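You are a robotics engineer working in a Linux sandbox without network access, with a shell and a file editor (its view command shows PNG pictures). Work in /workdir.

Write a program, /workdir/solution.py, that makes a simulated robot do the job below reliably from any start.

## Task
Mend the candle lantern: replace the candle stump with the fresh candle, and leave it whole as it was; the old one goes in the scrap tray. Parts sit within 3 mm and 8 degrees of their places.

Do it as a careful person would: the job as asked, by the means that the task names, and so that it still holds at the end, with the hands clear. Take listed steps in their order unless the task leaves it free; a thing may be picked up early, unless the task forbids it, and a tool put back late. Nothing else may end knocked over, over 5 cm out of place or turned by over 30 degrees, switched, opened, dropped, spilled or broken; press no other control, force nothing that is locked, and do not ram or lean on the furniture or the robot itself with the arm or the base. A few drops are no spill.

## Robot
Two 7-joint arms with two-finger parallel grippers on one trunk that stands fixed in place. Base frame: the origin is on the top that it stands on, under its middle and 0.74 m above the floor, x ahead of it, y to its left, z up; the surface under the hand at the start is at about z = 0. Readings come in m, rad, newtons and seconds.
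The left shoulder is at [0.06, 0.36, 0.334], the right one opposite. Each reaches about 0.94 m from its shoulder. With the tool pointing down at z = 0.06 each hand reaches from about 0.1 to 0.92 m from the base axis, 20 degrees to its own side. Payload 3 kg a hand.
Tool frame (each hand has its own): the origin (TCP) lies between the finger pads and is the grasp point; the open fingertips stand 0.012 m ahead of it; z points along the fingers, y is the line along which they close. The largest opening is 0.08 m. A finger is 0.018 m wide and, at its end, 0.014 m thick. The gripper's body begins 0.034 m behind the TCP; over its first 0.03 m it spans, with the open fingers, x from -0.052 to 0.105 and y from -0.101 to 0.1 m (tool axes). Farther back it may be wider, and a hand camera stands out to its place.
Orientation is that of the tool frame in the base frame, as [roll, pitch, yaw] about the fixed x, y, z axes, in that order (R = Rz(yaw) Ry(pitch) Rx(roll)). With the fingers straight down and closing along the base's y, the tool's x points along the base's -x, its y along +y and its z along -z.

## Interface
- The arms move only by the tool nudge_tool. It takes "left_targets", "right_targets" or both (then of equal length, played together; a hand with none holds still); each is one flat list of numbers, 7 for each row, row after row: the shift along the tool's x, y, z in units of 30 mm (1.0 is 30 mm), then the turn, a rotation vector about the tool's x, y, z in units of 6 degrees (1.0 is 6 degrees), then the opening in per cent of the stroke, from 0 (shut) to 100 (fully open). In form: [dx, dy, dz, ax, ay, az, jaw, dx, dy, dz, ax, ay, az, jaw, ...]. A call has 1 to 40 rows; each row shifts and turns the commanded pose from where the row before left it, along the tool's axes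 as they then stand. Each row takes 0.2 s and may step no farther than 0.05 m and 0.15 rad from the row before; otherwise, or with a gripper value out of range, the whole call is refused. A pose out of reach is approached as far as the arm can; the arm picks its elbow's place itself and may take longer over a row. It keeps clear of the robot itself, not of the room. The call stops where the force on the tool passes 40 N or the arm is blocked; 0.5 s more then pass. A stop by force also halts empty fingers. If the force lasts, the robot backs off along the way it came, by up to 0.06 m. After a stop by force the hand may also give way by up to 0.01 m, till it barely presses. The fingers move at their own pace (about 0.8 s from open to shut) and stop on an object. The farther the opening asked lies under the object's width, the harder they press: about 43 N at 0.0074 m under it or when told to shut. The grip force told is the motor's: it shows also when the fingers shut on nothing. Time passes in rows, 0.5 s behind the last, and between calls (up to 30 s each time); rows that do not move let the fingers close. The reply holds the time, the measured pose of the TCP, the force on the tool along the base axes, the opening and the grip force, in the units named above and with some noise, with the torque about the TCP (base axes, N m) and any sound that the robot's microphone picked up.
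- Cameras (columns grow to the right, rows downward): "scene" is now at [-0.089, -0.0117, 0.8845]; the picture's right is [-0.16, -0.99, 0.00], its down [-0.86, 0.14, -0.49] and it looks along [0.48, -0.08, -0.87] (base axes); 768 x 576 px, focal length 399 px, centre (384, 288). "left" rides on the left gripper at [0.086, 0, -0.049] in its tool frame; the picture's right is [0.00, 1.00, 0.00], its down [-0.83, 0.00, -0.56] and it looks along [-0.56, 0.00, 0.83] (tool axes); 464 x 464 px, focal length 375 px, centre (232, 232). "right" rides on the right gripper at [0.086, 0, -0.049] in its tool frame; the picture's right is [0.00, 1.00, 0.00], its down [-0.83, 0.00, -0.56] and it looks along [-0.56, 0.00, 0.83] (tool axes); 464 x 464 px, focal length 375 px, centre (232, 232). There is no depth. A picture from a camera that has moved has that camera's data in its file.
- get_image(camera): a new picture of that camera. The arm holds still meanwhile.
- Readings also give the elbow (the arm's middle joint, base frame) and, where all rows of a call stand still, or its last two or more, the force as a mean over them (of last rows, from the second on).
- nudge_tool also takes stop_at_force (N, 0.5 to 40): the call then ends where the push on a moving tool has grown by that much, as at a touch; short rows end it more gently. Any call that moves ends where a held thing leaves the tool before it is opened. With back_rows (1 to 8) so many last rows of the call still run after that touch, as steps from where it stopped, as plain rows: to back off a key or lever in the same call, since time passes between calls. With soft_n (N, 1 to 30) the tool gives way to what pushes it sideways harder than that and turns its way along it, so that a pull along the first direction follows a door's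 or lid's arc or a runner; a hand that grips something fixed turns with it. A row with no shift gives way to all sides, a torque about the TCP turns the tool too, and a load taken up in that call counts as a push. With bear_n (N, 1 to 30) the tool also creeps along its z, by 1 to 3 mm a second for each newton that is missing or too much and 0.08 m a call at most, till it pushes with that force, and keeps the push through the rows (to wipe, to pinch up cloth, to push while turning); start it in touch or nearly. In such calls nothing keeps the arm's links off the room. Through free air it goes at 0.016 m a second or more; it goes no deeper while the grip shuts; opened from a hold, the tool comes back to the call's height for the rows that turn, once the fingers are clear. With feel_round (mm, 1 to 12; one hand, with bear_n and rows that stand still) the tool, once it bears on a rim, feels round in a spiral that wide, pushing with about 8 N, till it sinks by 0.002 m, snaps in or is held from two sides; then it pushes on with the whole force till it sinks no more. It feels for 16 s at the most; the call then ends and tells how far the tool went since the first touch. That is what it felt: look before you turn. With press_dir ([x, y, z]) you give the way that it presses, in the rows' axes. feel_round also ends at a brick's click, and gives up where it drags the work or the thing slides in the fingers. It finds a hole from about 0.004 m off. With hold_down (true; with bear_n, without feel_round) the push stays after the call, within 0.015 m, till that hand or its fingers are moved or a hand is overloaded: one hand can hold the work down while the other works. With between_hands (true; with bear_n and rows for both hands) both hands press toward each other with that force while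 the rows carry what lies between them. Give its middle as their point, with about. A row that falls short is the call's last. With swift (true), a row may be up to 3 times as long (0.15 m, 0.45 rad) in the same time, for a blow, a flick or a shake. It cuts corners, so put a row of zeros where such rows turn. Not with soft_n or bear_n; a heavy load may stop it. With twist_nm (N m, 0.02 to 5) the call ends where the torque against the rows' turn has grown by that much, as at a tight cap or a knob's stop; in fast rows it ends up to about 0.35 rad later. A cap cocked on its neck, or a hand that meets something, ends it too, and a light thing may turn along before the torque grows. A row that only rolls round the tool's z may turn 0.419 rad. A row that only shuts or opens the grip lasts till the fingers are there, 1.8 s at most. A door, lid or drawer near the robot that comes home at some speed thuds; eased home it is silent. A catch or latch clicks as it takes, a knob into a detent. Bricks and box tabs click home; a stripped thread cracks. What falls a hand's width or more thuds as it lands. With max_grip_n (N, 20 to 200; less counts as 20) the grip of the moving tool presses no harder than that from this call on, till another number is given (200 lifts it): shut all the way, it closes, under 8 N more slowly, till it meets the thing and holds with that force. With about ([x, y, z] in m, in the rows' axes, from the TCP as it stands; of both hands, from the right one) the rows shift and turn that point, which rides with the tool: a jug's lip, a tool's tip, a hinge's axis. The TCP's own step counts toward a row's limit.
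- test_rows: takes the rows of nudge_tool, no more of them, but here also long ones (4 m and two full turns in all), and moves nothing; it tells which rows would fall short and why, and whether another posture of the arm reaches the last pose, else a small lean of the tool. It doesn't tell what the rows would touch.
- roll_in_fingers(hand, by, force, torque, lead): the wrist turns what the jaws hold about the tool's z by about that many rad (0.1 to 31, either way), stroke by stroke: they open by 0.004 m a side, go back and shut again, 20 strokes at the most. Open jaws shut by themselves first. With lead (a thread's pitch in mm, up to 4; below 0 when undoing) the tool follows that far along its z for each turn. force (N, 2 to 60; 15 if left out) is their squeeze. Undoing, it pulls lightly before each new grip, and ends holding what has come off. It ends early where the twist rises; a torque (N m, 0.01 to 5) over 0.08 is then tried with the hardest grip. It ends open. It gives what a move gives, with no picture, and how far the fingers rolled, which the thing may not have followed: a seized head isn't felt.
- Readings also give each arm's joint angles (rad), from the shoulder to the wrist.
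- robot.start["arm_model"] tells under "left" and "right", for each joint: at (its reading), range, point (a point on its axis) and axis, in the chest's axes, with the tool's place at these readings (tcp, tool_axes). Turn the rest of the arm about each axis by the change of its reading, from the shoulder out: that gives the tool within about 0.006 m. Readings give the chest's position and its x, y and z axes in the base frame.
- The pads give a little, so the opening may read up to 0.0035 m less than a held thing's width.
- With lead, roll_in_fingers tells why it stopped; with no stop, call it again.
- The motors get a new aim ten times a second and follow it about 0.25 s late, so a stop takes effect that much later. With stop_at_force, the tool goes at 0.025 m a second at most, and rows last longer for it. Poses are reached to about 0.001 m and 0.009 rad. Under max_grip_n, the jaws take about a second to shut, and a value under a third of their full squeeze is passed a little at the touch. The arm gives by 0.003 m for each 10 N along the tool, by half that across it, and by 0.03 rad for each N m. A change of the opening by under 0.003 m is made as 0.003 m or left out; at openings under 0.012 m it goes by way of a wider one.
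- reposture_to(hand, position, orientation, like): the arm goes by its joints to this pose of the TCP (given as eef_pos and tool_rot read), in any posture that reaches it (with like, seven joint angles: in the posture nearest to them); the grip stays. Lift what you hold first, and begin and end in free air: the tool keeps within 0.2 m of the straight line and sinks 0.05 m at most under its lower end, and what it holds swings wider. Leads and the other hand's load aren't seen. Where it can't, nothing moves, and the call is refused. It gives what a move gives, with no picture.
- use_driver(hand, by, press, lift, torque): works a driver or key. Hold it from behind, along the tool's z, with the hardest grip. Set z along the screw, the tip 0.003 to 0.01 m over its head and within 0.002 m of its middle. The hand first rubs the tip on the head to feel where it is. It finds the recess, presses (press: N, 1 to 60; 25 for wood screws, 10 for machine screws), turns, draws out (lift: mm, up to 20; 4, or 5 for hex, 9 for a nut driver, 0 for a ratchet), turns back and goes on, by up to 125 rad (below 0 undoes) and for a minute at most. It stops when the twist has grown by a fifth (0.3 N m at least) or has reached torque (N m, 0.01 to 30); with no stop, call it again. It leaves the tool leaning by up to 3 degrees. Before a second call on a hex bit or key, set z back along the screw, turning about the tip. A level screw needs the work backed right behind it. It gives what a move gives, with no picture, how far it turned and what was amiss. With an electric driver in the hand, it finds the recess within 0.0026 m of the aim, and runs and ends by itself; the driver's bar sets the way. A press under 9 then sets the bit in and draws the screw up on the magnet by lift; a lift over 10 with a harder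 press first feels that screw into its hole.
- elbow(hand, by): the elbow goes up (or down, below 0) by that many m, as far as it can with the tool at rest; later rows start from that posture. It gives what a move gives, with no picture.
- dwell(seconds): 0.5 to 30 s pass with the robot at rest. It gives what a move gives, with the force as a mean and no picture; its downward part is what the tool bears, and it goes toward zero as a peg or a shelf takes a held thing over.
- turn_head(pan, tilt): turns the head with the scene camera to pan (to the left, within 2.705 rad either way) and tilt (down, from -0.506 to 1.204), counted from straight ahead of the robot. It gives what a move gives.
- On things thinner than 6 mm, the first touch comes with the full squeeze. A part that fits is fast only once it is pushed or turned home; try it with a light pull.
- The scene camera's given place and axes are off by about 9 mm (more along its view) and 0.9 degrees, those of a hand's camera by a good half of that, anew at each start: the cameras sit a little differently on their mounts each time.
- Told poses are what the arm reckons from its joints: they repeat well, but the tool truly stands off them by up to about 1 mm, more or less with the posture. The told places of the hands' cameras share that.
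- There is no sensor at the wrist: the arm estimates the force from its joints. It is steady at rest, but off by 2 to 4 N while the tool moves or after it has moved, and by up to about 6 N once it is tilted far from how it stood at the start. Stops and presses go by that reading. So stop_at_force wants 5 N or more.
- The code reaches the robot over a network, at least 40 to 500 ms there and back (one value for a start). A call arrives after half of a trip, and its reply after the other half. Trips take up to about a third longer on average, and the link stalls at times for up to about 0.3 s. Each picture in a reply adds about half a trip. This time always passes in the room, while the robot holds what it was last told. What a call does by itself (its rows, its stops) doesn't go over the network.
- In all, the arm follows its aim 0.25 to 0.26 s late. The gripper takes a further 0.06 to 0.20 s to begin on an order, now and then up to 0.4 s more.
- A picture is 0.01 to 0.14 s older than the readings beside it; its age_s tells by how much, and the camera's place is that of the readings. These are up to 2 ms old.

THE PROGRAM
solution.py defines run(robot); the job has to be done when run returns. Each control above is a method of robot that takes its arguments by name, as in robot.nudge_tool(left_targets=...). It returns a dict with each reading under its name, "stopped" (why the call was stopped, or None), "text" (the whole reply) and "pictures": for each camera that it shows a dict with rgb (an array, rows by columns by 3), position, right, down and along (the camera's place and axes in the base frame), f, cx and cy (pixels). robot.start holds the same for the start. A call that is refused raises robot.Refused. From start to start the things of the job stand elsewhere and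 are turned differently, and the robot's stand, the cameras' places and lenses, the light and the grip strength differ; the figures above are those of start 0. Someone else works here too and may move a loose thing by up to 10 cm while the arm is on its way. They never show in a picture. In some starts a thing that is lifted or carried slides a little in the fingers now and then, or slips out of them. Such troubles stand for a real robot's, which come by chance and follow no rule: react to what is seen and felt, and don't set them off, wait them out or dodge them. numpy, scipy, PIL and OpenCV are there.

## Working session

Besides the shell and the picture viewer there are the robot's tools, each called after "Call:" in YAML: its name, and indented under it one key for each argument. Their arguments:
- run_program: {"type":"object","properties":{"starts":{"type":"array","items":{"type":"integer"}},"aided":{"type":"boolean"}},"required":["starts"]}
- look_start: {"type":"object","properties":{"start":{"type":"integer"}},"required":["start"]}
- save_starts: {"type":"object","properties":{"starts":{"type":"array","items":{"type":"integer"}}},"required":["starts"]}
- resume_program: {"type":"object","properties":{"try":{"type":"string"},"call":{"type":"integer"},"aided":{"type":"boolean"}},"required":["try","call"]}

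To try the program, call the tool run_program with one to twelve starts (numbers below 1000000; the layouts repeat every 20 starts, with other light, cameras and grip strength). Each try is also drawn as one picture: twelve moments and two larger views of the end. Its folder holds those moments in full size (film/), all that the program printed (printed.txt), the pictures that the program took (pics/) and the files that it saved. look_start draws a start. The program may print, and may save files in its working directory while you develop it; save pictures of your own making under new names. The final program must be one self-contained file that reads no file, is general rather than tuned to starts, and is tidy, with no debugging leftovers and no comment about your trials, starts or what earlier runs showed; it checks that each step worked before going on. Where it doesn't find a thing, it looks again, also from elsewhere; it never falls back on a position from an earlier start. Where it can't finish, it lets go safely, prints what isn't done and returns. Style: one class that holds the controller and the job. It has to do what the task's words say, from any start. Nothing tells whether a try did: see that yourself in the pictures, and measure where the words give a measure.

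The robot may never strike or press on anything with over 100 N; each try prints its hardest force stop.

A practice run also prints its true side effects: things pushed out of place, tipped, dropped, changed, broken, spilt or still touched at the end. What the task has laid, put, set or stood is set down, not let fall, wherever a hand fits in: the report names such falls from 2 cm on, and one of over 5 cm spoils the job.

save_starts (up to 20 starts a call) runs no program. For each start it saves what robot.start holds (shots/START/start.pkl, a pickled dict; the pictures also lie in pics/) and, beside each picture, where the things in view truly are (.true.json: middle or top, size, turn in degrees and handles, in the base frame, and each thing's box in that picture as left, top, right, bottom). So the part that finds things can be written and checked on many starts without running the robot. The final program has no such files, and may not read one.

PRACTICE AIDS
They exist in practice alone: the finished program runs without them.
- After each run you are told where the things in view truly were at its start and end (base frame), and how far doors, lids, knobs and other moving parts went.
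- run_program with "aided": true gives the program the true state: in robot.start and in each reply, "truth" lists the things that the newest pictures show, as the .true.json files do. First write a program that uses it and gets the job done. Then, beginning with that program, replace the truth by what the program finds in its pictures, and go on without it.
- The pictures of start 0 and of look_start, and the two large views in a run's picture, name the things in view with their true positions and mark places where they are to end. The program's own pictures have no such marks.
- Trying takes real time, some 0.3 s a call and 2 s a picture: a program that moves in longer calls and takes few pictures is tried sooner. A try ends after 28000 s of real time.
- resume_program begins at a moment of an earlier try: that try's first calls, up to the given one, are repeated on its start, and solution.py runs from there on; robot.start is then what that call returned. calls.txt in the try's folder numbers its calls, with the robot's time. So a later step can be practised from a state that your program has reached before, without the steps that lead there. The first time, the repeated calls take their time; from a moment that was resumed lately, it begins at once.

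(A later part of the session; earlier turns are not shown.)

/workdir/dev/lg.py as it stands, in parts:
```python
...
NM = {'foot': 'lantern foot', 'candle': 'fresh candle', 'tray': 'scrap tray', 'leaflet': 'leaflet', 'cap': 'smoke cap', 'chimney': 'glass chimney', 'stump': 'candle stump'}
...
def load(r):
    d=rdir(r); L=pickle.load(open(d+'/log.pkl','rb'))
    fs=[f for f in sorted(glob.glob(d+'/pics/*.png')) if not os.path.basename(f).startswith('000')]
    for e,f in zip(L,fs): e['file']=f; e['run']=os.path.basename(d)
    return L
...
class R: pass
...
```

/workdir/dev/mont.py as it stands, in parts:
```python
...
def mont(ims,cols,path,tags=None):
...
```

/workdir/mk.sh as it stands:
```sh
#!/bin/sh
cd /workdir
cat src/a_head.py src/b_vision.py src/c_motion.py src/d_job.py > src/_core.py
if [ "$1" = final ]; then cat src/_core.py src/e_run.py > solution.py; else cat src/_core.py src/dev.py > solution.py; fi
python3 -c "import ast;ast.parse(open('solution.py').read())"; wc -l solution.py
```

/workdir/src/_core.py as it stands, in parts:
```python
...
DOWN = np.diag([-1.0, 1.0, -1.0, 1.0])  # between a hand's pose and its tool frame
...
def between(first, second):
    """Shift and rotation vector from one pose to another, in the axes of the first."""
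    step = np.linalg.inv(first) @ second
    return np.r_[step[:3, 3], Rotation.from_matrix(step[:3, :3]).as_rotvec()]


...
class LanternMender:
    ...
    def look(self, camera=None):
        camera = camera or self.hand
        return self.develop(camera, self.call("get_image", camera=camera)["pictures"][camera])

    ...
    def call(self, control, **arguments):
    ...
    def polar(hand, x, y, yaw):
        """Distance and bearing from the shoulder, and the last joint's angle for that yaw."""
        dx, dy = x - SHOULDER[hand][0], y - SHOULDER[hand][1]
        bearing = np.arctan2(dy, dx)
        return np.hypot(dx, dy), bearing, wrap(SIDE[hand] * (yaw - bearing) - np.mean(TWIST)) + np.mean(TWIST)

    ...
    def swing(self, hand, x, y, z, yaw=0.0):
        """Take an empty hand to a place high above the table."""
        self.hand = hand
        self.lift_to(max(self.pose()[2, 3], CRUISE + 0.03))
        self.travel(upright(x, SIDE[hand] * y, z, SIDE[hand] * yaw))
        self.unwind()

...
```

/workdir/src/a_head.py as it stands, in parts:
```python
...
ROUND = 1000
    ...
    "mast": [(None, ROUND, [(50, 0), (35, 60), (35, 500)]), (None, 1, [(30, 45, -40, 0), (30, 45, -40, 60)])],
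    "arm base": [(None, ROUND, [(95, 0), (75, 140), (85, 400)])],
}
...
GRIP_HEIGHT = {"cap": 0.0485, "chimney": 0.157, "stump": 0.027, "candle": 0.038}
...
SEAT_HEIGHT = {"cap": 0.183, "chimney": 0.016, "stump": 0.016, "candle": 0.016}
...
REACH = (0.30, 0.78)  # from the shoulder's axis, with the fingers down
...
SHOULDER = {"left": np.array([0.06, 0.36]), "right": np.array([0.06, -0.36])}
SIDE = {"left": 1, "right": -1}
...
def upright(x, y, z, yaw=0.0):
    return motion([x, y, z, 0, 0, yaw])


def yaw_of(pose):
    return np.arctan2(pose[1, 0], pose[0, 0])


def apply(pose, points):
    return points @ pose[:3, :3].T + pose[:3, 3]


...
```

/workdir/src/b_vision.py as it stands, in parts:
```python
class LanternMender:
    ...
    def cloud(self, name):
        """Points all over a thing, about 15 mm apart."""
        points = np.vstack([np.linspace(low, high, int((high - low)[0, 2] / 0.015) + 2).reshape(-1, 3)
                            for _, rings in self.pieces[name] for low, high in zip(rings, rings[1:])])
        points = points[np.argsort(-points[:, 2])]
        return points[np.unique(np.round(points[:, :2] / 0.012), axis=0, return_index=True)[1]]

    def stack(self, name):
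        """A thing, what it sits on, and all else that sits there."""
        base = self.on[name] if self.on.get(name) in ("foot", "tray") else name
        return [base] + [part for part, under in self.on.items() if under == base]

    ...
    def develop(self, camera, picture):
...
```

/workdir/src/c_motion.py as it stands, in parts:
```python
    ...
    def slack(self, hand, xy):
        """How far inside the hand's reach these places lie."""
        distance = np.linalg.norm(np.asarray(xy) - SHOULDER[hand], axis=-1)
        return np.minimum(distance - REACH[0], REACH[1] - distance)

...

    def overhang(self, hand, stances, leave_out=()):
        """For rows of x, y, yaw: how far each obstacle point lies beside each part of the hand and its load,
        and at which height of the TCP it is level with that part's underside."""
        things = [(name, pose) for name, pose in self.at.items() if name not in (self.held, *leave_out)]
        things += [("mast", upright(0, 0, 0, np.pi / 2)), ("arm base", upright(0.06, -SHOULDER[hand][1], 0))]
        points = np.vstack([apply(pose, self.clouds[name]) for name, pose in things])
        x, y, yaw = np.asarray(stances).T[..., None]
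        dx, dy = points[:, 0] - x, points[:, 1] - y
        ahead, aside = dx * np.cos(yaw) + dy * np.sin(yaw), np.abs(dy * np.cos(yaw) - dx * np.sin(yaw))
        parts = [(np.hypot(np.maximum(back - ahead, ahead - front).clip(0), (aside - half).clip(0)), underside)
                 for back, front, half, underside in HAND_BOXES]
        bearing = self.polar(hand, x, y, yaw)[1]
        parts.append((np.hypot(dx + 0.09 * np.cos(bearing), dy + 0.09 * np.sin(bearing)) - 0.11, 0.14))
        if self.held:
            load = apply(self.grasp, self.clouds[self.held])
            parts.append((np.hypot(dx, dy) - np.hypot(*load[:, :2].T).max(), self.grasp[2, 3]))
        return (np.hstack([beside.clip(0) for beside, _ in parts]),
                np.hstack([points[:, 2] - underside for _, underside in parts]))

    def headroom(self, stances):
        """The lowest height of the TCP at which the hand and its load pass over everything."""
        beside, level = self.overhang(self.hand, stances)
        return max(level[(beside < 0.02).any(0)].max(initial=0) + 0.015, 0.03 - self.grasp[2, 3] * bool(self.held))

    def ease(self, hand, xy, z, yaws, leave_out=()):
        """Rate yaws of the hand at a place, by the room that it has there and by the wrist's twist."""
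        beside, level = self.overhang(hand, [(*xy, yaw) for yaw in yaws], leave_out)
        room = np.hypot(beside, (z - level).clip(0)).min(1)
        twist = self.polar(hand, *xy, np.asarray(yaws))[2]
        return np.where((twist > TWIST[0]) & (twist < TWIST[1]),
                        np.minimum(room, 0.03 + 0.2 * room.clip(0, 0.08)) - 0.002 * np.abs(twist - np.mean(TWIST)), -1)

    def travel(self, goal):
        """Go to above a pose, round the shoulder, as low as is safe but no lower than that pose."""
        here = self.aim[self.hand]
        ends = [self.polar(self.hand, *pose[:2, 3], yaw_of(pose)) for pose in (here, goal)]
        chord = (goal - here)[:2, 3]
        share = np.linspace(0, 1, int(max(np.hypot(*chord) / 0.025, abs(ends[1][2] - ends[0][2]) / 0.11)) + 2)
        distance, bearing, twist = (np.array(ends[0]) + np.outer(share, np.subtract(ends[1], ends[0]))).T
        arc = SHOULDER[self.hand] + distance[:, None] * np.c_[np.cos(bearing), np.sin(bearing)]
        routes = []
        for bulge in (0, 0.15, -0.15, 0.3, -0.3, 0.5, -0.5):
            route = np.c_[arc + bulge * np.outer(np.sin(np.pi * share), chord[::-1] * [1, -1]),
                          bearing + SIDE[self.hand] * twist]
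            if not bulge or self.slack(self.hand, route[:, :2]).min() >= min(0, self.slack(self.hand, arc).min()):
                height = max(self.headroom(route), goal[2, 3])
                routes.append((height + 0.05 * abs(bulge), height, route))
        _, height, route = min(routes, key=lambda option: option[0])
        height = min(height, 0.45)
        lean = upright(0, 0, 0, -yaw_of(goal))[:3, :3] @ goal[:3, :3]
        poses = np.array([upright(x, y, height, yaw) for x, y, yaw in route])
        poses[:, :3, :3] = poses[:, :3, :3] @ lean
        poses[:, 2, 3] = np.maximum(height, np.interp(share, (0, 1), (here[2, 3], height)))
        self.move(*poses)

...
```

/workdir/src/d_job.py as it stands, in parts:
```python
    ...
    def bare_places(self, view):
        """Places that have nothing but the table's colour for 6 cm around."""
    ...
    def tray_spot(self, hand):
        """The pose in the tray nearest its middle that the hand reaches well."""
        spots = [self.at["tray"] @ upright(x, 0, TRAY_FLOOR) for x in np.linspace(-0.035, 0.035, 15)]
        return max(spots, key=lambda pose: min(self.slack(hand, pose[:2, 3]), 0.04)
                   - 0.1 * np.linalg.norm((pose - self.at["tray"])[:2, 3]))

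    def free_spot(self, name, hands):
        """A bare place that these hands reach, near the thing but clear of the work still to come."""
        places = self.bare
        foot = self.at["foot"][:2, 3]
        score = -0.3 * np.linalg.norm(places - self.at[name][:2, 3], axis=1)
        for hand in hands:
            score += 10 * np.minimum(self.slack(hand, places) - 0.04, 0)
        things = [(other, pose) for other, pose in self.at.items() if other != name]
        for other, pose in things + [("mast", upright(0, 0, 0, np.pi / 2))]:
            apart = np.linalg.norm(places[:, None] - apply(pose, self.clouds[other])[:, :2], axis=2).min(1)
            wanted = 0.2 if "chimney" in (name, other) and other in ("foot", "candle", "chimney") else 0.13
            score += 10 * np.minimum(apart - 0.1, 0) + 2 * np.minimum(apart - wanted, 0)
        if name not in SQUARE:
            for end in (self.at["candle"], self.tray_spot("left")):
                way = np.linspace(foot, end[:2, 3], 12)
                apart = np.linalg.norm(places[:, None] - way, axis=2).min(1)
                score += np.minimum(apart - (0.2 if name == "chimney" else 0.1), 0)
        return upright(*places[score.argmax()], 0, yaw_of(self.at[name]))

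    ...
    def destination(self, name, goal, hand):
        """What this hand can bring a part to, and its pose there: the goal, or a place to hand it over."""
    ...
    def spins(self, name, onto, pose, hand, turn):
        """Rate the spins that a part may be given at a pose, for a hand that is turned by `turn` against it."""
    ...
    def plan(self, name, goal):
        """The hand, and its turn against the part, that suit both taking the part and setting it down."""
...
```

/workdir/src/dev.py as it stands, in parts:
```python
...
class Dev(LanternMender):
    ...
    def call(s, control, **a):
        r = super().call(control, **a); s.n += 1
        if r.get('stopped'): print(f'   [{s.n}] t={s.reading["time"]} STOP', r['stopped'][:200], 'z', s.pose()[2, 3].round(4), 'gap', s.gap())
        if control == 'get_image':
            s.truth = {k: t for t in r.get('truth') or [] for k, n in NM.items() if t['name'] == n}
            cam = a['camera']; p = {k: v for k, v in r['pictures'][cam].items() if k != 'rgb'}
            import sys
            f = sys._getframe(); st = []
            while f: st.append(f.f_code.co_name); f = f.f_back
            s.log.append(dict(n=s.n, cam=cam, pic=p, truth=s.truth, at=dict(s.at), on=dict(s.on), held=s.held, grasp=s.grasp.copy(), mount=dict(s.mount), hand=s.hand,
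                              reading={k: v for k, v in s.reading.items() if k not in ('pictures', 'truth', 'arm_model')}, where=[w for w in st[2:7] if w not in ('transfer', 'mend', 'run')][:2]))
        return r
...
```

View /tmp/m.png

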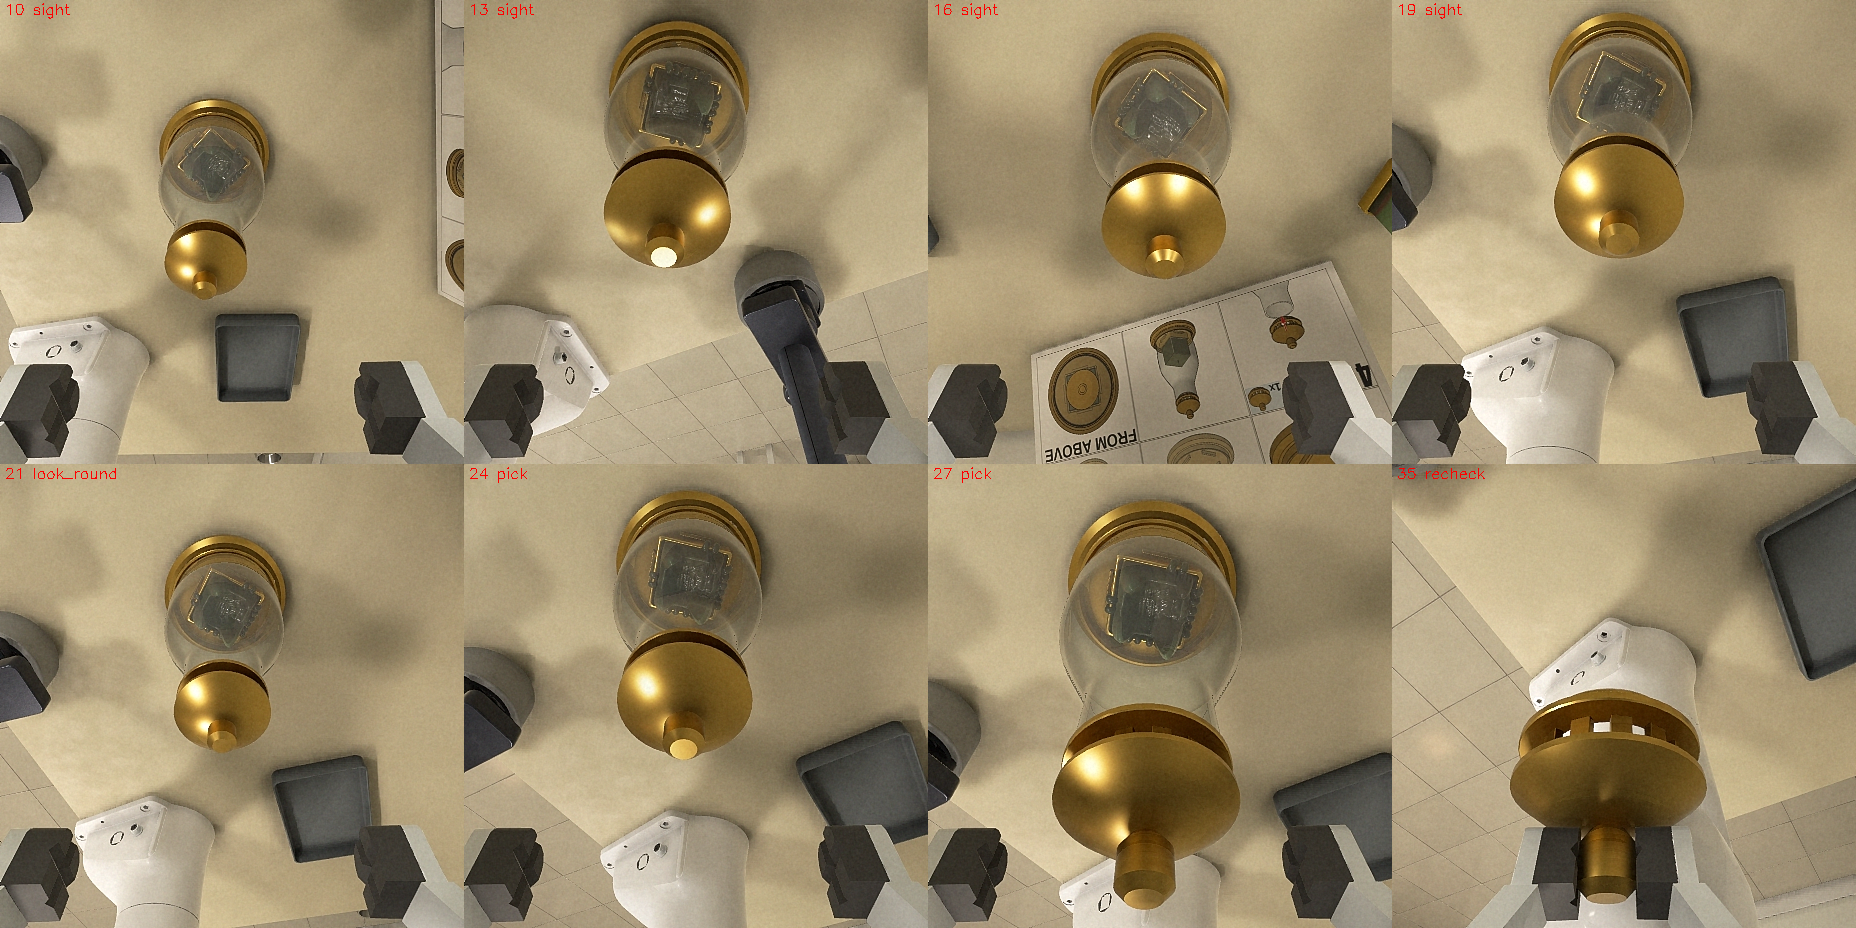

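View /workdir/runs/005_start0/film.png

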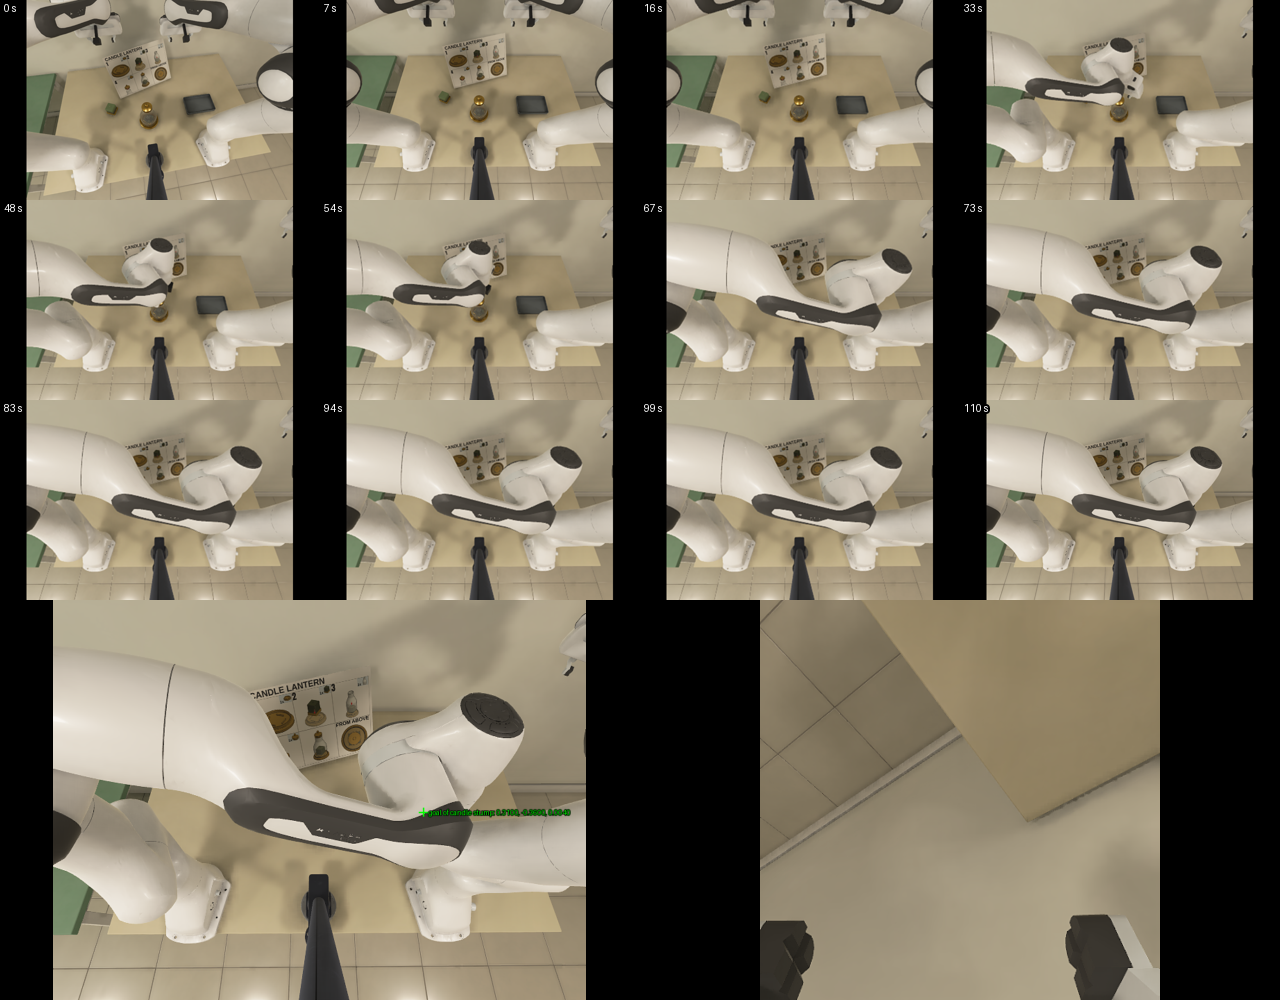

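```bash
cd /workdir; grep -n "right" runs/004_start0/printed.txt | tail -22 | cut -c1-220; python3 - <<'E'
import re
def sub(f,a,b):
    s=open(f).read(); assert s.count(a)==1,(f,a,s.count(a)); open(f,'w').write(s.replace(a,b))
sub('src/a_head.py','[(None, ROUND, [(95, 0), (75, 140), (85, 400)])]','[(None, ROUND, [(110, 0), (110, 500)])]')
sub('src/c_motion.py','''        """How far inside the hand's reach these places lie."""
        distance = np.linalg.norm(np.asarray(xy) - SHOULDER[hand], axis=-1)
        return np.minimum(distance - REACH[0], REACH[1] - distance)''','''        """How far these places lie inside the hand's reach, and away from the other arm and the mast."""
        own, other, mast = (np.linalg.norm(xy - side * SHOULDER[hand], axis=-1) for side in ((1, 1), (1, -1), 0))
        return np.min([own - REACH[0], REACH[1] - own, other - 0.18, mast - 0.12], 0)''')
sub('src/c_motion.py','''        things = [(name, pose) for name, pose in self.at.items() if name not in (self.held, *leave_out)]
        things += [("mast", upright(0, 0, 0, np.pi / 2)), ("arm base", upright(0.06, -SHOULDER[hand][1], 0))]
        points = np.vstack([apply(pose, self.clouds[name]) for name, pose in things])
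''','''        points = np.vstack([cloud for name, cloud in self.obstacles() if name not in (self.held, *leave_out)])
''')
sub('src/c_motion.py','''    def overhang(self''','''    def obstacles(self):
        robot = [("mast", upright(0, 0, 0, np.pi / 2))] + [("arm base", upright(*xy, 0)) for xy in SHOULDER.values()]
        return [(name, apply(pose, self.clouds[name])) for name, pose in [*self.at.items(), *robot]]

    def overhang(self''')
sub('src/c_motion.py','beside, level = self.overhang(self.hand, stances)','beside, level = self.overhang(self.hand, stances, ("mast", "arm base"))')
sub('src/c_motion.py','''        height = min(height, 0.45)
''','')
sub('src/c_motion.py','- 0.11, 0.14))','- 0.10, 0.14))')
sub('src/d_job.py','''        things = [(other, pose) for other, pose in self.at.items() if other != name]
        for other, pose in things + [("mast", upright(0, 0, 0, np.pi / 2))]:
            apart = np.linalg.norm(places[:, None] - apply(pose, self.clouds[other])[:, :2], axis=2).min(1)
            wanted = 0.2 if "chimney" in (name, other) and other in ("foot", "candle", "chimney") else 0.13
            score += 10 * np.minimum(apart - 0.1, 0) + 2 * np.minimum(apart - wanted, 0)''','''        for other, cloud in self.obstacles():
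            if other != name and self.on.get(other) != "foot":
                apart = np.linalg.norm(places[:, None] - cloud[:, :2], axis=2).min(1)
                wanted = 0.19 if "chimney" in (name, other) and other in ("foot", "candle", "chimney") else 0.12
                wanted += 0.04 * (other == "arm base")
                score += 10 * np.minimum(apart - wanted + 0.04, 0) + 2 * np.minimum(apart - wanted, 0)''')
sub('src/dev.py','''        if control == 'get_image':''','''        for k in r:
            if control != 'get_image' and ('leant' in k or 'reach' in k or 'heard' in k or 'sound' in k or 'micro' in k): print(f'   [{s.n}] NOTE', k, r[k])
        if control == 'get_image':''')
E
./mk.sh
cat > dev/plan.py <<'E'
# offline: parking places and yaws for the 20 layouts, drawn from above
from lg import *
import json
ims=[]
for s in range(20):
    st=pickle.load(open(f'/workdir/shots/{s}/start.pkl','rb'))
    r=R(); r.start=st; m=LanternMender(r); v=m.develop('scene',st['pictures']['scene'])
    T={}
    for c in ('scene','left','right'):
        for t in json.load(open(f'/workdir/shots/{s}/pics/000_{c}.true.json'))['things']: T[t['name']]=t
    T.setdefault('leaflet',dict(centre=[0.62,-0.02,0] if s==12 else [0.56,0.01,0],yaw=-95)); T.setdefault('scrap tray',dict(top=[0.26,-0.41,0],yaw=-90))
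    for k in ('foot','candle','tray','leaflet'):
        t=T[NM[k]]; m.at[k]=upright(*t.get('centre',t.get('top'))[:2],0,np.radians(t['yaw']))
    for k in ('cap','chimney','stump'): m.at[k]=m.at['foot']@upright(0,0,SEAT_HEIGHT[k])
    m.bare=m.bare_places(v); m.spin=0
    m.hand=m.first_hand() if hasattr(m,'first_hand') else max(SIDE, key=lambda hand: sum(weight * np.clip(m.slack(hand, pose[:2, 3]), 0, 0.04) for weight, pose in ((3, m.at["foot"]), (1, m.at["candle"]), (1, m.tray_spot(hand)))))
    im=np.full((330,460,3),255,np.uint8); P=lambda p:(int(230-p[1]*400),int(310-p[0]*400))
    for p in m.bare: cv2.circle(im,P(p),1,(210,210,210),-1)
    for n,c in m.obstacles():
        for p in c: cv2.circle(im,P(p),1,(0,0,0),-1)
    out=[]
    for name,goal in [("cap", "table"), ("chimney", "table"), ("stump", "tray"),("candle", "foot"), ("chimney", "foot"), ("cap", "foot")]:
        for k in range(3):
            h,turn=m.plan(name,goal); m.hand=h
            p0=m.at[name]; e0=m.ease(h,p0[:2,3],p0[2,3]+GRIP_HEIGHT[name],[yaw_of(p0)+turn],m.stack(name))[0]
            onto,t=m.destination(name,goal,h); sp,e=m.spins(name,onto,t,h,turn)
            m.held=name; m.on[name]='hand'; m.grasp=np.linalg.inv(upright(0,0,GRIP_HEIGHT[name],turn)); m.aim[h]=p0@np.linalg.inv(m.grasp)
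            got=[]; m.move=lambda *g,**k:got.extend(g); m.travel(t@upright(0,0,0.03,sp)@np.linalg.inv(m.grasp))
            m.held=None; m.at[name]=t@upright(0,0,0,sp); m.on[name]=onto
            col={'cap':(200,150,0),'chimney':(0,0,255),'stump':(255,0,0),'candle':(0,160,0)}[name]
            cv2.polylines(im,[np.array([P(g[:2,3]) for g in got])],False,col); cv2.circle(im,P(t[:2,3]),21 if name=='chimney' else 12,col,2)
            out.append(f"{name[:3]}>{onto[:3]} {h[0]} {e0*1e3:.0f}/{e*1e3:.0f} h{(got[-1][2,3]-GRIP_HEIGHT[name])*1e3:.0f}")
            if onto==goal: break
    print(s,' | '.join(out)); ims.append(im)
mont(ims,4,'/tmp/m.png',list(range(20)))
E
cd dev; python3 plan.py
```

```text
1:rep right [0.47, -0.65, 0.42] dt 3.0 err [0.9 0.5 0. ] [ 0.17   -0.1161  0.0806] [-0.637, -0.183, 0.019, 2.049, 0.007, 1.276, -0.019] None
11:right_eef_pos: [0.4709, -0.6495, 0.42]
12:right_tool_rot: [3.138, 0.0, 2.543]
13:right_ft_force: [0.1, 2.6, 0.1]
14:right_ft_torque: [-0.16, 0.11, 0.0]
15:right_finger_gap: 0.08
16:right_grip_force: 0.1
17:right_joint angles: [-0.637, -0.183, 0.019, 2.049, 0.007, 1.276, -0.019]
18:right_elbow: [0.0802, -0.3731, 0.6601]
23:dict_keys(['stopped', 'text', 'time', 'left_eef_pos', 'left_tool_rot', 'left_ft_force', 'left_ft_torque', 'left_finger_gap', 'left_grip_force', 'left_joint angles', 'left_elbow', 'right_eef_pos', 'right_tool_rot', 'ri
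54:refused right [0.11, 0.17, 0.3] it found no way there; nothing moved
55:go right [0.11 0.17 0.04] err [  69.3 -164.9   73.6] [ -1.1952  -0.1846 -20.6428] stop stopped in row 22 (right hand): the force on the tool passed its limit at 40 N (the readings are from after the stop); the command
57:go right [0.11 0.17 0.3 ] err [ 2.8 -4.2 -4.3] [-0.1913  0.2964 -0.4249] stop None F [0.5, 1.9, 0.9] gap 0.08 t 62.6 []
59:rep right [0.14, 0.0, 0.3] dt 2.9 err [-0.3 -0.4  0.1] [0.1654 0.1677 0.0342] [1.319, -0.522, 0.03, 2.674, 0.021, 0.988, 0.035] None
60:rep right [0.14, 0.0, 0.3] dt 2.8 err [ 0.4 -0.3 -0.2] [-0.0232 -0.1719  0.0912] [1.304, -0.522, 0.047, 2.674, 0.024, 0.988, 1.33] None
61:rep right [0.14, 0.0, 0.3] dt 4.5 err [ 0.5 -0.4 -0.6] [-0.0782  0.0471 -0.0806] [1.339, -0.518, 0.012, 2.672, 0.007, 0.99, -1.255] None
62:rep right [0.37, -0.3, 0.3] dt 3.0 err [ 0.6 -0.1  0. ] [0.0665 0.1305 0.1485] [0.192, -0.717, -0.002, 2.808, 0.0, 1.052, -0.012] None
63:go right [ 0.37 -0.3   0.17] err [-0.2 -0.1  0.1] [-0.0895 -0.0179 -0.2525] stop None F [-0.2, 1.7, 2.4] gap 0.08 t 77.4 []
65:go right [ 0.34 -0.3   0.06] err [ 0.3  0.2 -0.4] [-0.0666 -0.1305  0.0339] stop None F [-0.1, 2.2, 0.7] gap 0.08 t 80.8 []
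67:go right [ 0.31 -0.32  0.06] err [ 0.2 -0.4  0.1] [ 0.0232 -0.2292  0.2631] stop None F [2.2, 3.4, -0.1] gap 0.08 t 81.9 []
69:go right [ 0.37 -0.3   0.3 ] err [ 0.6 -1.2 -0.1] [-0.0117  0.2314 -0.2526] stop None F [0.1, 0.8, -0.5] gap 0.08 t 84.2 []
930 solution.py
0 cap>tab r 46/49 h206 | chi>tab r 46/54 h89 | stu>tra l 41/20 h41 | can>foo l 24/42 h46 | chi>foo r 46/54 h95 | cap>foo r 40/55 h213Traceback (most recent call last):
  File "/workdir/dev/plan.py", line 24, in <module>
    h,turn=m.plan(name,goal); m.hand=h
           ~~~~~~^^^^^^^^^^^
  File "<string>", line 702, in plan
RuntimeError: there is no room for a hand at the candle
```

View /tmp/m.png

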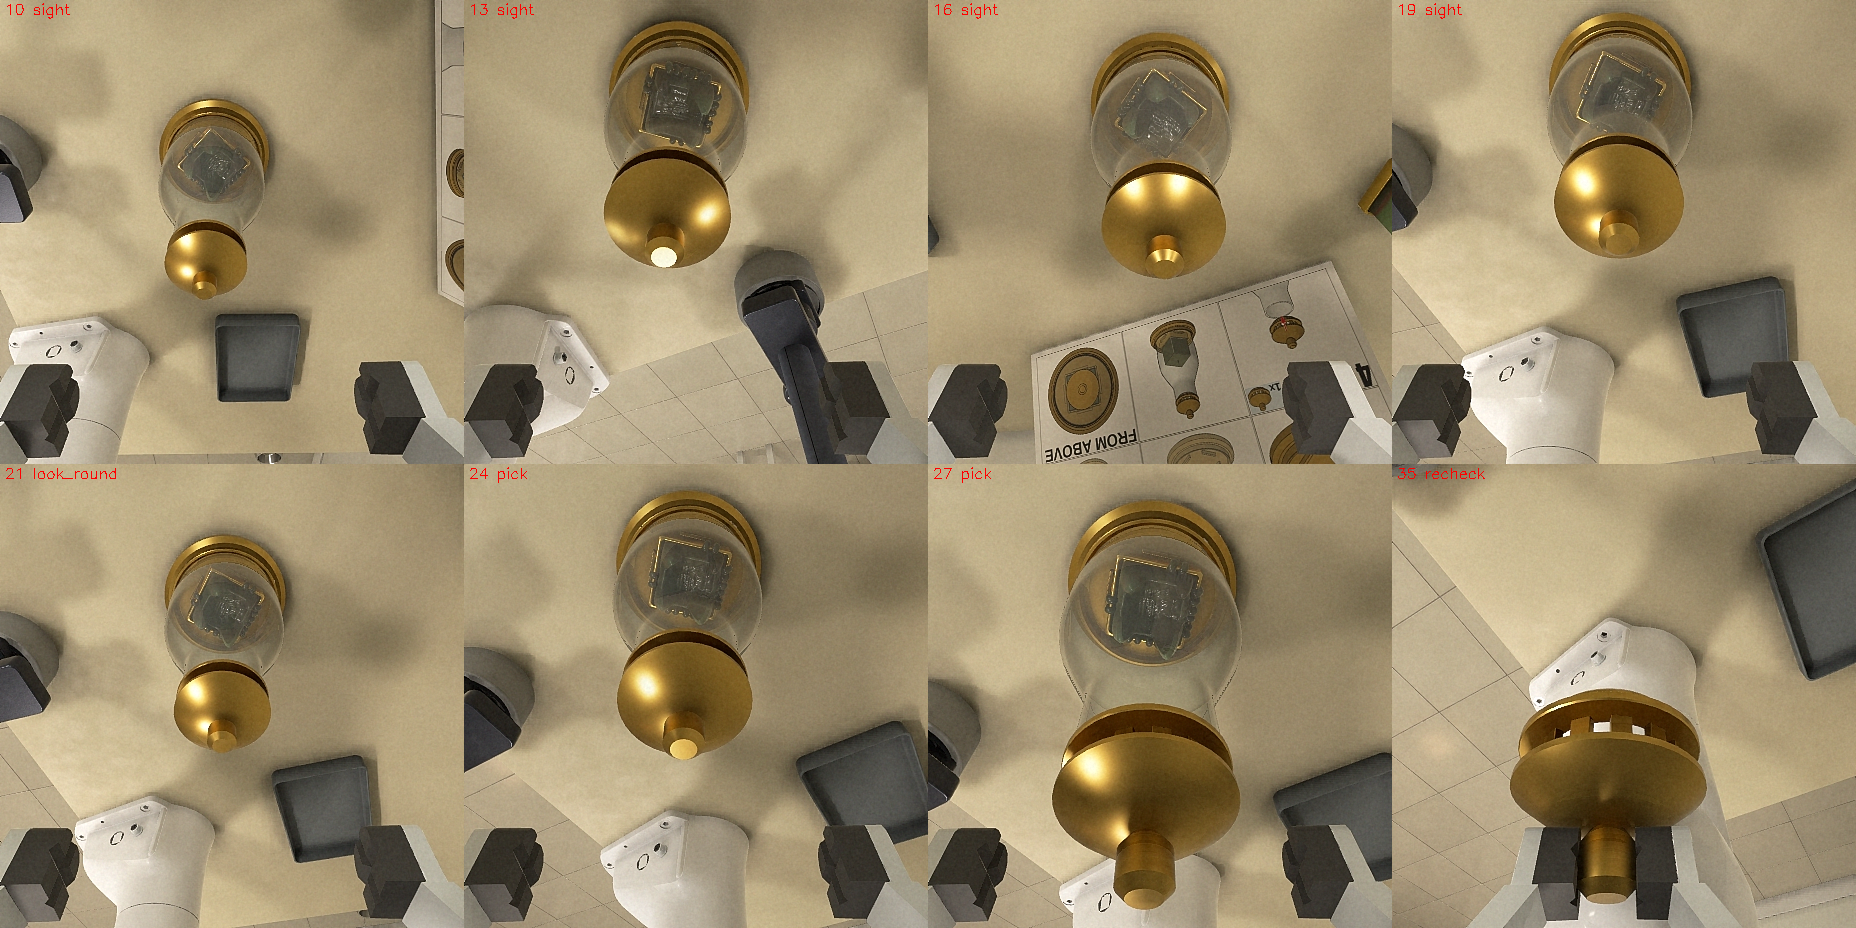

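```bash
cd /workdir; cat > src/x1.py <<'E'
np.set_printoptions(precision=3, suppress=True, linewidth=200)
def run(robot):
    m = LanternMender(robot)
    m.swing('left', 0.47, 0.65, 0.42, 0.6)
    def rep(hand, x, y, z, yaw):
        pose = upright(x, y, z, yaw); _, b, t = m.polar(hand, x, y, yaw)
        m.call('reposture_to', hand=hand, position=[x, y, z], orientation=Rotation.from_matrix((pose @ DOWN)[:3, :3]).as_euler('xyz').tolist(), like=[float(-SIDE[hand] * b), .2, 0, 2.2, 0, .8, float(t)])
        m.aim[hand] = m.pose(hand)
    def test(hand, goals):
        at = m.pose(hand); rows = []
        for g in goals:
            r = between(at @ DOWN, g @ DOWN); rows += [*r[:3] / .03, *r[3:] / np.radians(6), 100]; at = g
        r = robot.test_rows(**{hand + '_targets': [float(v) for v in rows]})
        return r['text'].replace('\n', ' | ')
    rep('left', 0.47, 0.65, 0.42, 0.6)
    m.swing('right', 0.33, -0.05, 0.35, -1.0); rep('right', 0.33, 0.05, 0.35, 1.0)
    for xy in ((0.109, 0.17), (0.194, 0.221), (0.186, 0.185), (0.223, 0.27)):
        for yaw in (0.3, 1.3, 2.1, 2.88):
            for z in (0.04, 0.13, 0.32):
                g = [upright(0.3, 0.05, z, yaw), upright(*xy, z, yaw)]
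                print(xy, yaw, z, test('right', g)[:330])
E
cat src/_core.py src/x1.py > solution.py
```

```text
(no output)
```

Call:
run_program:
  starts: [15]
  aided: true

```text
start 15: the program crashed; ended at 1 s after 1 calls; force stops 0; side effects: none; picture: runs/006_start15/film.png
truly, at the start (base frame, m): lantern foot middle [0.31, -0.167, 0.013], turned -25.0 degrees; fresh candle middle [0.109, 0.17, 0.032], turned 75.0 degrees; glass chimney middle [0.31, -0.167, 0.104], turned -25.0 degrees; smoke cap middle [0.31, -0.167, 0.209], turned -25.0 degrees; candle stump middle [0.31, -0.167, 0.045], turned -25.0 degrees; leaflet middle [0.565, -0.234, 0.133], turned -83.0 degrees
truly, at the end (base frame, m): lantern foot middle [0.31, -0.167, 0.013], turned -25.0 degrees; fresh candle middle [0.109, 0.17, 0.032], turned 75.0 degrees; glass chimney middle [0.31, -0.167, 0.104], turned -25.0 degrees; smoke cap middle [0.31, -0.167, 0.209], turned -25.0 degrees; candle stump middle [0.31, -0.167, 0.045], turned -25.0 degrees; leaflet middle [0.565, -0.234, 0.133], turned -83.0 degrees
Traceback (most recent call last):
  File "solution.py", line 880, in run
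    m.swing('left', 0.47, 0.65, 0.42, 0.6)
    ~~~~~~~^^^^^^^^^^^^^^^^^^^^^^^^^^^^^^^
  File "solution.py", line 481, in swing
    self.travel(upright(x, SIDE[hand] * y, z, SIDE[hand] * yaw))
    ~~~~~~~~~~~^^^^^^^^^^^^^^^^^^^^^^^^^^^^^^^^^^^^^^^^^^^^^^^^^
  File "solution.py", line 454, in travel
    height = max(self.headroom(route), goal[2, 3])
                 ~~~~~~~~~~~~~^^^^^^^
  File "solution.py", line 430, in headroom
    beside, level = self.overhang(self.hand, stances, ("mast", "arm base"))
                    ~~~~~~~~~~~~~^^^^^^^^^^^^^^^^^^^^^^^^^^^^^^^^^^^^^^^^^^
  File "solution.py", line 414, in overhang
    points = np.vstack([cloud for name, cloud in self.obstacles() if name not in (self.held, *leave_out)])
ValueError: need at least one array to concatenate
```

```bash
cd /workdir; cat > dev/sub.py <<'E'
def sub(f,a,b,n=1):
    f='/workdir/src/'+f; s=open(f).read(); assert s.count(a)==n,(f,a,s.count(a)); open(f,'w').write(s.replace(a,b))
E
python3 - <<'E'
import sys; sys.path.insert(0,'dev')
from sub import sub
sub('c_motion.py','''        points = np.vstack([cloud for name, cloud in self.obstacles() if name not in (self.held, *leave_out)])
''','''        clouds = [cloud for name, cloud in self.obstacles() if name not in (self.held, *leave_out)]
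        points = np.vstack([np.empty((0, 3)), *clouds])
''')
E
./mk.sh; cat src/_core.py src/x1.py > solution.py
```

```text
931 solution.py
```

Call:
run_program:
  starts: [15]
  aided: true

```text
start 15: the program ran to its end; ended at 23 s after 55 calls; force stops 0; side effects: none; picture: runs/007_start15/film.png
truly, at the start (base frame, m): lantern foot middle [0.31, -0.167, 0.013], turned -25.0 degrees; fresh candle middle [0.109, 0.17, 0.032], turned 75.0 degrees; glass chimney middle [0.31, -0.167, 0.104], turned -25.0 degrees; smoke cap middle [0.31, -0.167, 0.209], turned -25.0 degrees; candle stump middle [0.31, -0.167, 0.045], turned -25.0 degrees; leaflet middle [0.565, -0.234, 0.133], turned -83.0 degrees
truly, at the end (base frame, m): lantern foot middle [0.31, -0.167, 0.013], turned -25.0 degrees; fresh candle middle [0.109, 0.17, 0.032], turned 75.0 degrees; glass chimney middle [0.31, -0.167, 0.104], turned -25.0 degrees; smoke cap middle [0.31, -0.167, 0.209], turned -25.0 degrees; candle stump middle [0.31, -0.167, 0.045], turned -25.0 degrees; scrap tray top [0.26, -0.41, 0.004], turned -90.0 degrees
6, 0.185) 0.3 0.04 every row is in reach
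(0.186, 0.185) 0.3 0.13 every row is in reach
(0.186, 0.185) 0.3 0.32 right hand would fall short: row 2 (row 2: the arm would meet the other arm; short by 0.033 m and 0.0 rad; no clear posture reaches the last pose from here; it does with the tool turned by [0.244, 0.471, 0.0] rad about the base axes)
(0.186, 0.185) 1.3 0.04 every row is in reach
(0.186, 0.185) 1.3 0.13 every row is in reach
(0.186, 0.185) 1.3 0.32 right hand would fall short: row 2 (row 2: the arm would meet the other arm; short by 0.008 m and 0.0 rad; no clear posture reaches the last pose from here; it does with the tool turned by [0.07, 0.244, 0.0] rad about the base axes)
(0.186, 0.185) 2.1 0.04 every row is in reach
(0.186, 0.185) 2.1 0.13 every row is in reach
(0.186, 0.185) 2.1 0.32 every row is in reach
(0.186, 0.185) 2.88 0.04 every row is in reach
(0.186, 0.185) 2.88 0.13 every row is in reach
(0.186, 0.185) 2.88 0.32 every row is in reach
(0.223, 0.27) 0.3 0.04 every row is in reach
(0.223, 0.27) 0.3 0.13 every row is in reach
(0.223, 0.27) 0.3 0.32 right hand would fall short: row 2 (row 2: the arm would meet the other arm; short by 0.025 m and 0.0 rad; no clear posture reaches the last pose from here; it does with the tool turned by [-0.157, 0.506, 0.0] rad about the base axes)
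(0.223, 0.27) 1.3 0.04 right hand would fall short: row 2 (row 2: the arm would meet the robot's body; short by 0.023 m and 0.0 rad; no clear posture reaches the last pose from here; it does with the tool turned by [0.14, 0.506, 0.0] rad about the base axes)
(0.223, 0.27) 1.3 0.13 every row is in reach
(0.223, 0.27) 1.3 0.32 right hand would fall short: row 2 (row 2: the arm would meet the other arm; short by 0.074 m and 0.0 rad; no clear posture reaches the last pose from here)
(0.223, 0.27) 2.1 0.04 every row is in reach
(0.223, 0.27) 2.1 0.13 every row is in reach
(0.223, 0.27) 2.1 0.32 right hand would fall short: row 2 (row 2: the arm would meet the other arm; short by 0.012 m and 0.0 rad; no clear posture reaches the last pose from here; it does with the tool turned by [0.07, 0.262, 0.0] rad about the base axes)
(0.223, 0.27) 2.88 0.04 every row is in reach
(0.223, 0.27) 2.88 0.13 every row is in reach
(0.223, 0.27) 2.88 0.32 right hand would fall short: row 2 (row 2: the arm would meet the other arm; short by 0.01 m and 0.0 rad; no clear posture reaches the last pose from here; it does with the tool turned by [-0.14, 0.227, 0.0] rad about the base axes)
```

```bash
cd /workdir; head -26 runs/007_start15/printed.txt | sed 's/right hand would fall short: //; s/no clear posture reaches the last pose from here/ncp/' | cut -c1-200
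```

```text
(0.109, 0.17) 0.3 0.04 row 2 (row 2: the arm would meet the robot's body; short by 0.015 m and 0.0 rad; ncp; it does with the tool turned by [0.122, 0.227, 0.0] rad about the base axes)
(0.109, 0.17) 0.3 0.13 every row is in reach
(0.109, 0.17) 0.3 0.32 row 2 (row 2: the arm would meet the other arm; short by 0.07 m and 0.0 rad; ncp)
(0.109, 0.17) 1.3 0.04 every row is in reach
(0.109, 0.17) 1.3 0.13 every row is in reach
(0.109, 0.17) 1.3 0.32 row 2 (row 2: the arm would meet the other arm; short by 0.004 m and 0.0 rad; ncp; it does with the tool turned by [0.07, 0.244, 0.0] rad about the base axes)
(0.109, 0.17) 2.1 0.04 every row is in reach
(0.109, 0.17) 2.1 0.13 every row is in reach
(0.109, 0.17) 2.1 0.32 every row is in reach
(0.109, 0.17) 2.88 0.04 every row is in reach
(0.109, 0.17) 2.88 0.13 every row is in reach
(0.109, 0.17) 2.88 0.32 row 2 (row 2: the arm would meet the other arm; short by 0.048 m and 0.0 rad; ncp)
(0.194, 0.221) 0.3 0.04 row 2 (row 2: the arm would meet the robot's body; short by 0.005 m and 0.0 rad; ncp; it does with the tool turned by [-0.07, 0.244, 0.0] rad about the base axes)
(0.194, 0.221) 0.3 0.13 every row is in reach
(0.194, 0.221) 0.3 0.32 row 2 (row 2: the arm would meet the other arm; short by 0.048 m and 0.0 rad; ncp)
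(0.194, 0.221) 1.3 0.04 every row is in reach
(0.194, 0.221) 1.3 0.13 every row is in reach
(0.194, 0.221) 1.3 0.32 row 2 (row 2: the arm would meet the other arm; short by 0.044 m and 0.0 rad; ncp)
(0.194, 0.221) 2.1 0.04 every row is in reach
(0.194, 0.221) 2.1 0.13 every row is in reach
(0.194, 0.221) 2.1 0.32 row 2 (row 2: the arm would meet the other arm; short by 0.013 m and 0.0 rad; ncp; it does with the tool turned by [0.07, 0.262, 0.0] rad about the base axes)
(0.194, 0.221) 2.88 0.04 every row is in reach
(0.194, 0.221) 2.88 0.13 every row is in reach
(0.194, 0.221) 2.88 0.32 row 2 (row 2: the arm would meet the other arm; short by 0.011 m and 0.0 rad; ncp; it does with the tool turned by [0.07, 0.262, 0.0] rad about the base axes)
(0.186, 0.185) 0.3 0.04 every row is in reach
(0.186, 0.185) 0.3 0.13 every row is in reach
```

```bash
cd /workdir; cat > src/x1.py <<'E'
np.set_printoptions(precision=3, suppress=True, linewidth=200)
def run(robot):
    m = LanternMender(robot)
    def rep(hand, x, y, z, yaw, b1=None):
        pose = upright(x, y, z, yaw); _, b, t = m.polar(hand, x, y, yaw)
        like = [float(-SIDE[hand] * b), .2, 0, 2.2, 0, .8, float(t)] if b1 is None else [float(-SIDE[hand] * b1), 0, float(-SIDE[hand] * (b - b1)), 0.9, 0, 2.3, float(t)]
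        t0 = m.reading['time']
        try: m.call('reposture_to', hand=hand, position=[x, y, z], orientation=Rotation.from_matrix((pose @ DOWN)[:3, :3]).as_euler('xyz').tolist(), like=like)
        except RuntimeError as e: print(e)
        m.aim[hand] = m.pose(hand); print('rep', hand, np.array(like), m.reading[hand + '_joint angles'], m.reading['time'] - t0)
    def test(hand, goals):
        at = m.pose(hand); rows = []
        for g in goals:
            r = between(at @ DOWN, g @ DOWN); rows += [*r[:3] / .03, *r[3:] / np.radians(6), 100]; at = g
        r = robot.test_rows(**{hand + '_targets': [float(v) for v in rows]})
        t = r['text']; return 'ok' if 'every' in t else t.split('meet')[-1][:36]
    m.swing('left', 0.21, 0.75, 0.74, 1.2); print(m.reading['left_joint angles'], m.pose('left')[:3, 3])
    m.swing('right', 0.33, -0.05, 0.35, -1.0); rep('right', 0.33, 0.05, 0.35, 1.0)
    for xy in ((0.109, 0.17), (0.194, 0.221), (0.223, 0.27)):
        rep('left', 0.21, 0.75, 0.74, 1.2, np.arctan2(xy[1] - .36, xy[0] - .06))
        for yaw in (0.5, 1.3, 2.1, 2.88):
            print(xy, yaw, [test('right', [upright(0.3, 0.05, z, yaw), upright(*xy, z, yaw)]) for z in (0.13, 0.23, 0.30, 0.36)])
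    m.look('scene')
    m.swing('right', 0.21, 0.75, 0.74, 1.2)
    m.swing('left', 0.35, 0.0, 0.35, -1); rep('left', 0.35, -0.1, 0.35, -1)
    for xy in ((0.26, -0.375), (0.176, -0.206)):
        rep('right', 0.21, -0.75, 0.74, -1.2, np.arctan2(xy[1] + .36, xy[0] - .06))
        for yaw in (-0.5, -1.3, -2.1, -2.88):
            print(xy, yaw, [test('left', [upright(0.33, -0.2, z, yaw), upright(*xy, z, yaw)]) for z in (0.03, 0.13, 0.23, 0.32, 0.36)])
E
cat src/_core.py src/x1.py > solution.py
```

```text
(no output)
```

Call:
run_program:
  starts: [15]
  aided: true

```text
start 15: the program ran to its end; ended at 84 s after 114 calls; force stops 0; side effects: none; picture: runs/008_start15/film.png
truly, at the start (base frame, m): lantern foot middle [0.31, -0.167, 0.013], turned -25.0 degrees; fresh candle middle [0.109, 0.17, 0.032], turned 75.0 degrees; glass chimney middle [0.31, -0.167, 0.104], turned -25.0 degrees; smoke cap middle [0.31, -0.167, 0.209], turned -25.0 degrees; candle stump middle [0.31, -0.167, 0.045], turned -25.0 degrees; leaflet middle [0.565, -0.234, 0.133], turned -83.0 degrees
truly, at the end (base frame, m): lantern foot middle [0.31, -0.167, 0.013], turned -25.0 degrees; fresh candle middle [0.109, 0.17, 0.032], turned 75.0 degrees; glass chimney middle [0.31, -0.167, 0.104], turned -25.0 degrees; smoke cap middle [0.31, -0.167, 0.209], turned -25.0 degrees; candle stump middle [0.31, -0.167, 0.045], turned -25.0 degrees; scrap tray top [0.26, -0.41, 0.004], turned -90.0 degrees; leaflet middle [0.565, -0.234, 0.133], turned -83.0 degrees
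[-0.929, -0.042, -0.251, 0.967, -0.021, 2.21, 0.007] [0.21  0.748 0.743]
rep right [ 0.988  0.2    0.     2.2    0.     0.8   -0.012] [0.963, -0.182, 0.028, 2.229, -0.002, 1.096, -0.005] 0.8000000000000007
rep left [ 1.318  0.    -2.522  0.9    0.     2.3   -0.004] [-2.07, -0.066, 0.787, 0.984, 0.063, 2.201, -0.045] 4.300000000000001
(0.109, 0.17) 0.5 ['ok', 'ok', 'ok', 'ok']
(0.109, 0.17) 1.3 ['ok', 'ok', 'ok', 'ok']
(0.109, 0.17) 2.1 ['ok', 'ok', 'ok', 'ok']
(0.109, 0.17) 2.88 ['ok', 'ok', 'ok', 'ok']
rep left [ 0.804  0.    -2.007  0.9    0.     2.3   -0.004] [0.651, 0.119, -2.026, 0.979, 0.133, 2.208, -0.094] 6.5
(0.194, 0.221) 0.5 ['ok', 'ok', 'ok', 'ok']
(0.194, 0.221) 1.3 ['ok', 'ok', 'ok', 'ok']
(0.194, 0.221) 2.1 ['ok', 'ok', 'ok', 'ok']
(0.194, 0.221) 2.88 ['ok', 'ok', 'ok', 'ok']
rep left [ 0.504  0.    -1.708  0.9    0.     2.3   -0.004] [0.651, 0.117, -2.026, 0.979, 0.133, 2.208, -0.094] 2.1000000000000014
(0.223, 0.27) 0.5 ['ok', 'ok', 'ok', 'ok']
(0.223, 0.27) 1.3 ['ok', 'ok', 'ok', 'ok']
(0.223, 0.27) 2.1 ['ok', 'ok', 'ok', 'ok']
(0.223, 0.27) 2.88 ['ok', 'ok', 'ok', 'ok']
rep left [1.008 0.2   0.    2.2   0.    0.8   0.008] [0.897, -0.023, 0.11, 2.049, 0.003, 1.117, 0.003] 1.2000000000000028
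rep right [-0.075  0.    -1.129  0.9    0.     2.3   -0.004] [-0.093, -0.093, -0.986, 0.986, -0.096, 2.201, 0.068] 2.200000000000003
(0.26, -0.375) -0.5 [" the robot's body; short by 0.003 m ", ' the other arm; short by 0.01 m and ', 'ok', 'ok', 'ok']
(0.26, -0.375) -1.3 ['ok', ' the other arm; short by 0.012 m and', 'ok', 'ok', 'ok']
(0.26, -0.375) -2.1 ['ok', 'ok', 'ok', 'ok', 'ok']
(0.26, -0.375) -2.88 ['ok', 'ok', 'ok', 'ok', 'ok']
rep right [ 0.925  0.    -2.129  0.9    0.     2.3   -0.004] [0.745, 0.096, -2.082, 0.976, 0.103, 2.208, -0.079] 4.099999999999994
(0.176, -0.206) -0.5 [" the robot's body; short by 0.019 m ", 'ok', 'ok', 'ok', 'ok']
(0.176, -0.206) -1.3 ['ok', 'ok', 'ok', 'ok', 'ok']
(0.176, -0.206) -2.1 ['ok', 'ok', 'ok', 'ok', 'ok']
(0.176, -0.206) -2.88 ['ok', 'ok', 'ok', 'ok', 'ok']
```

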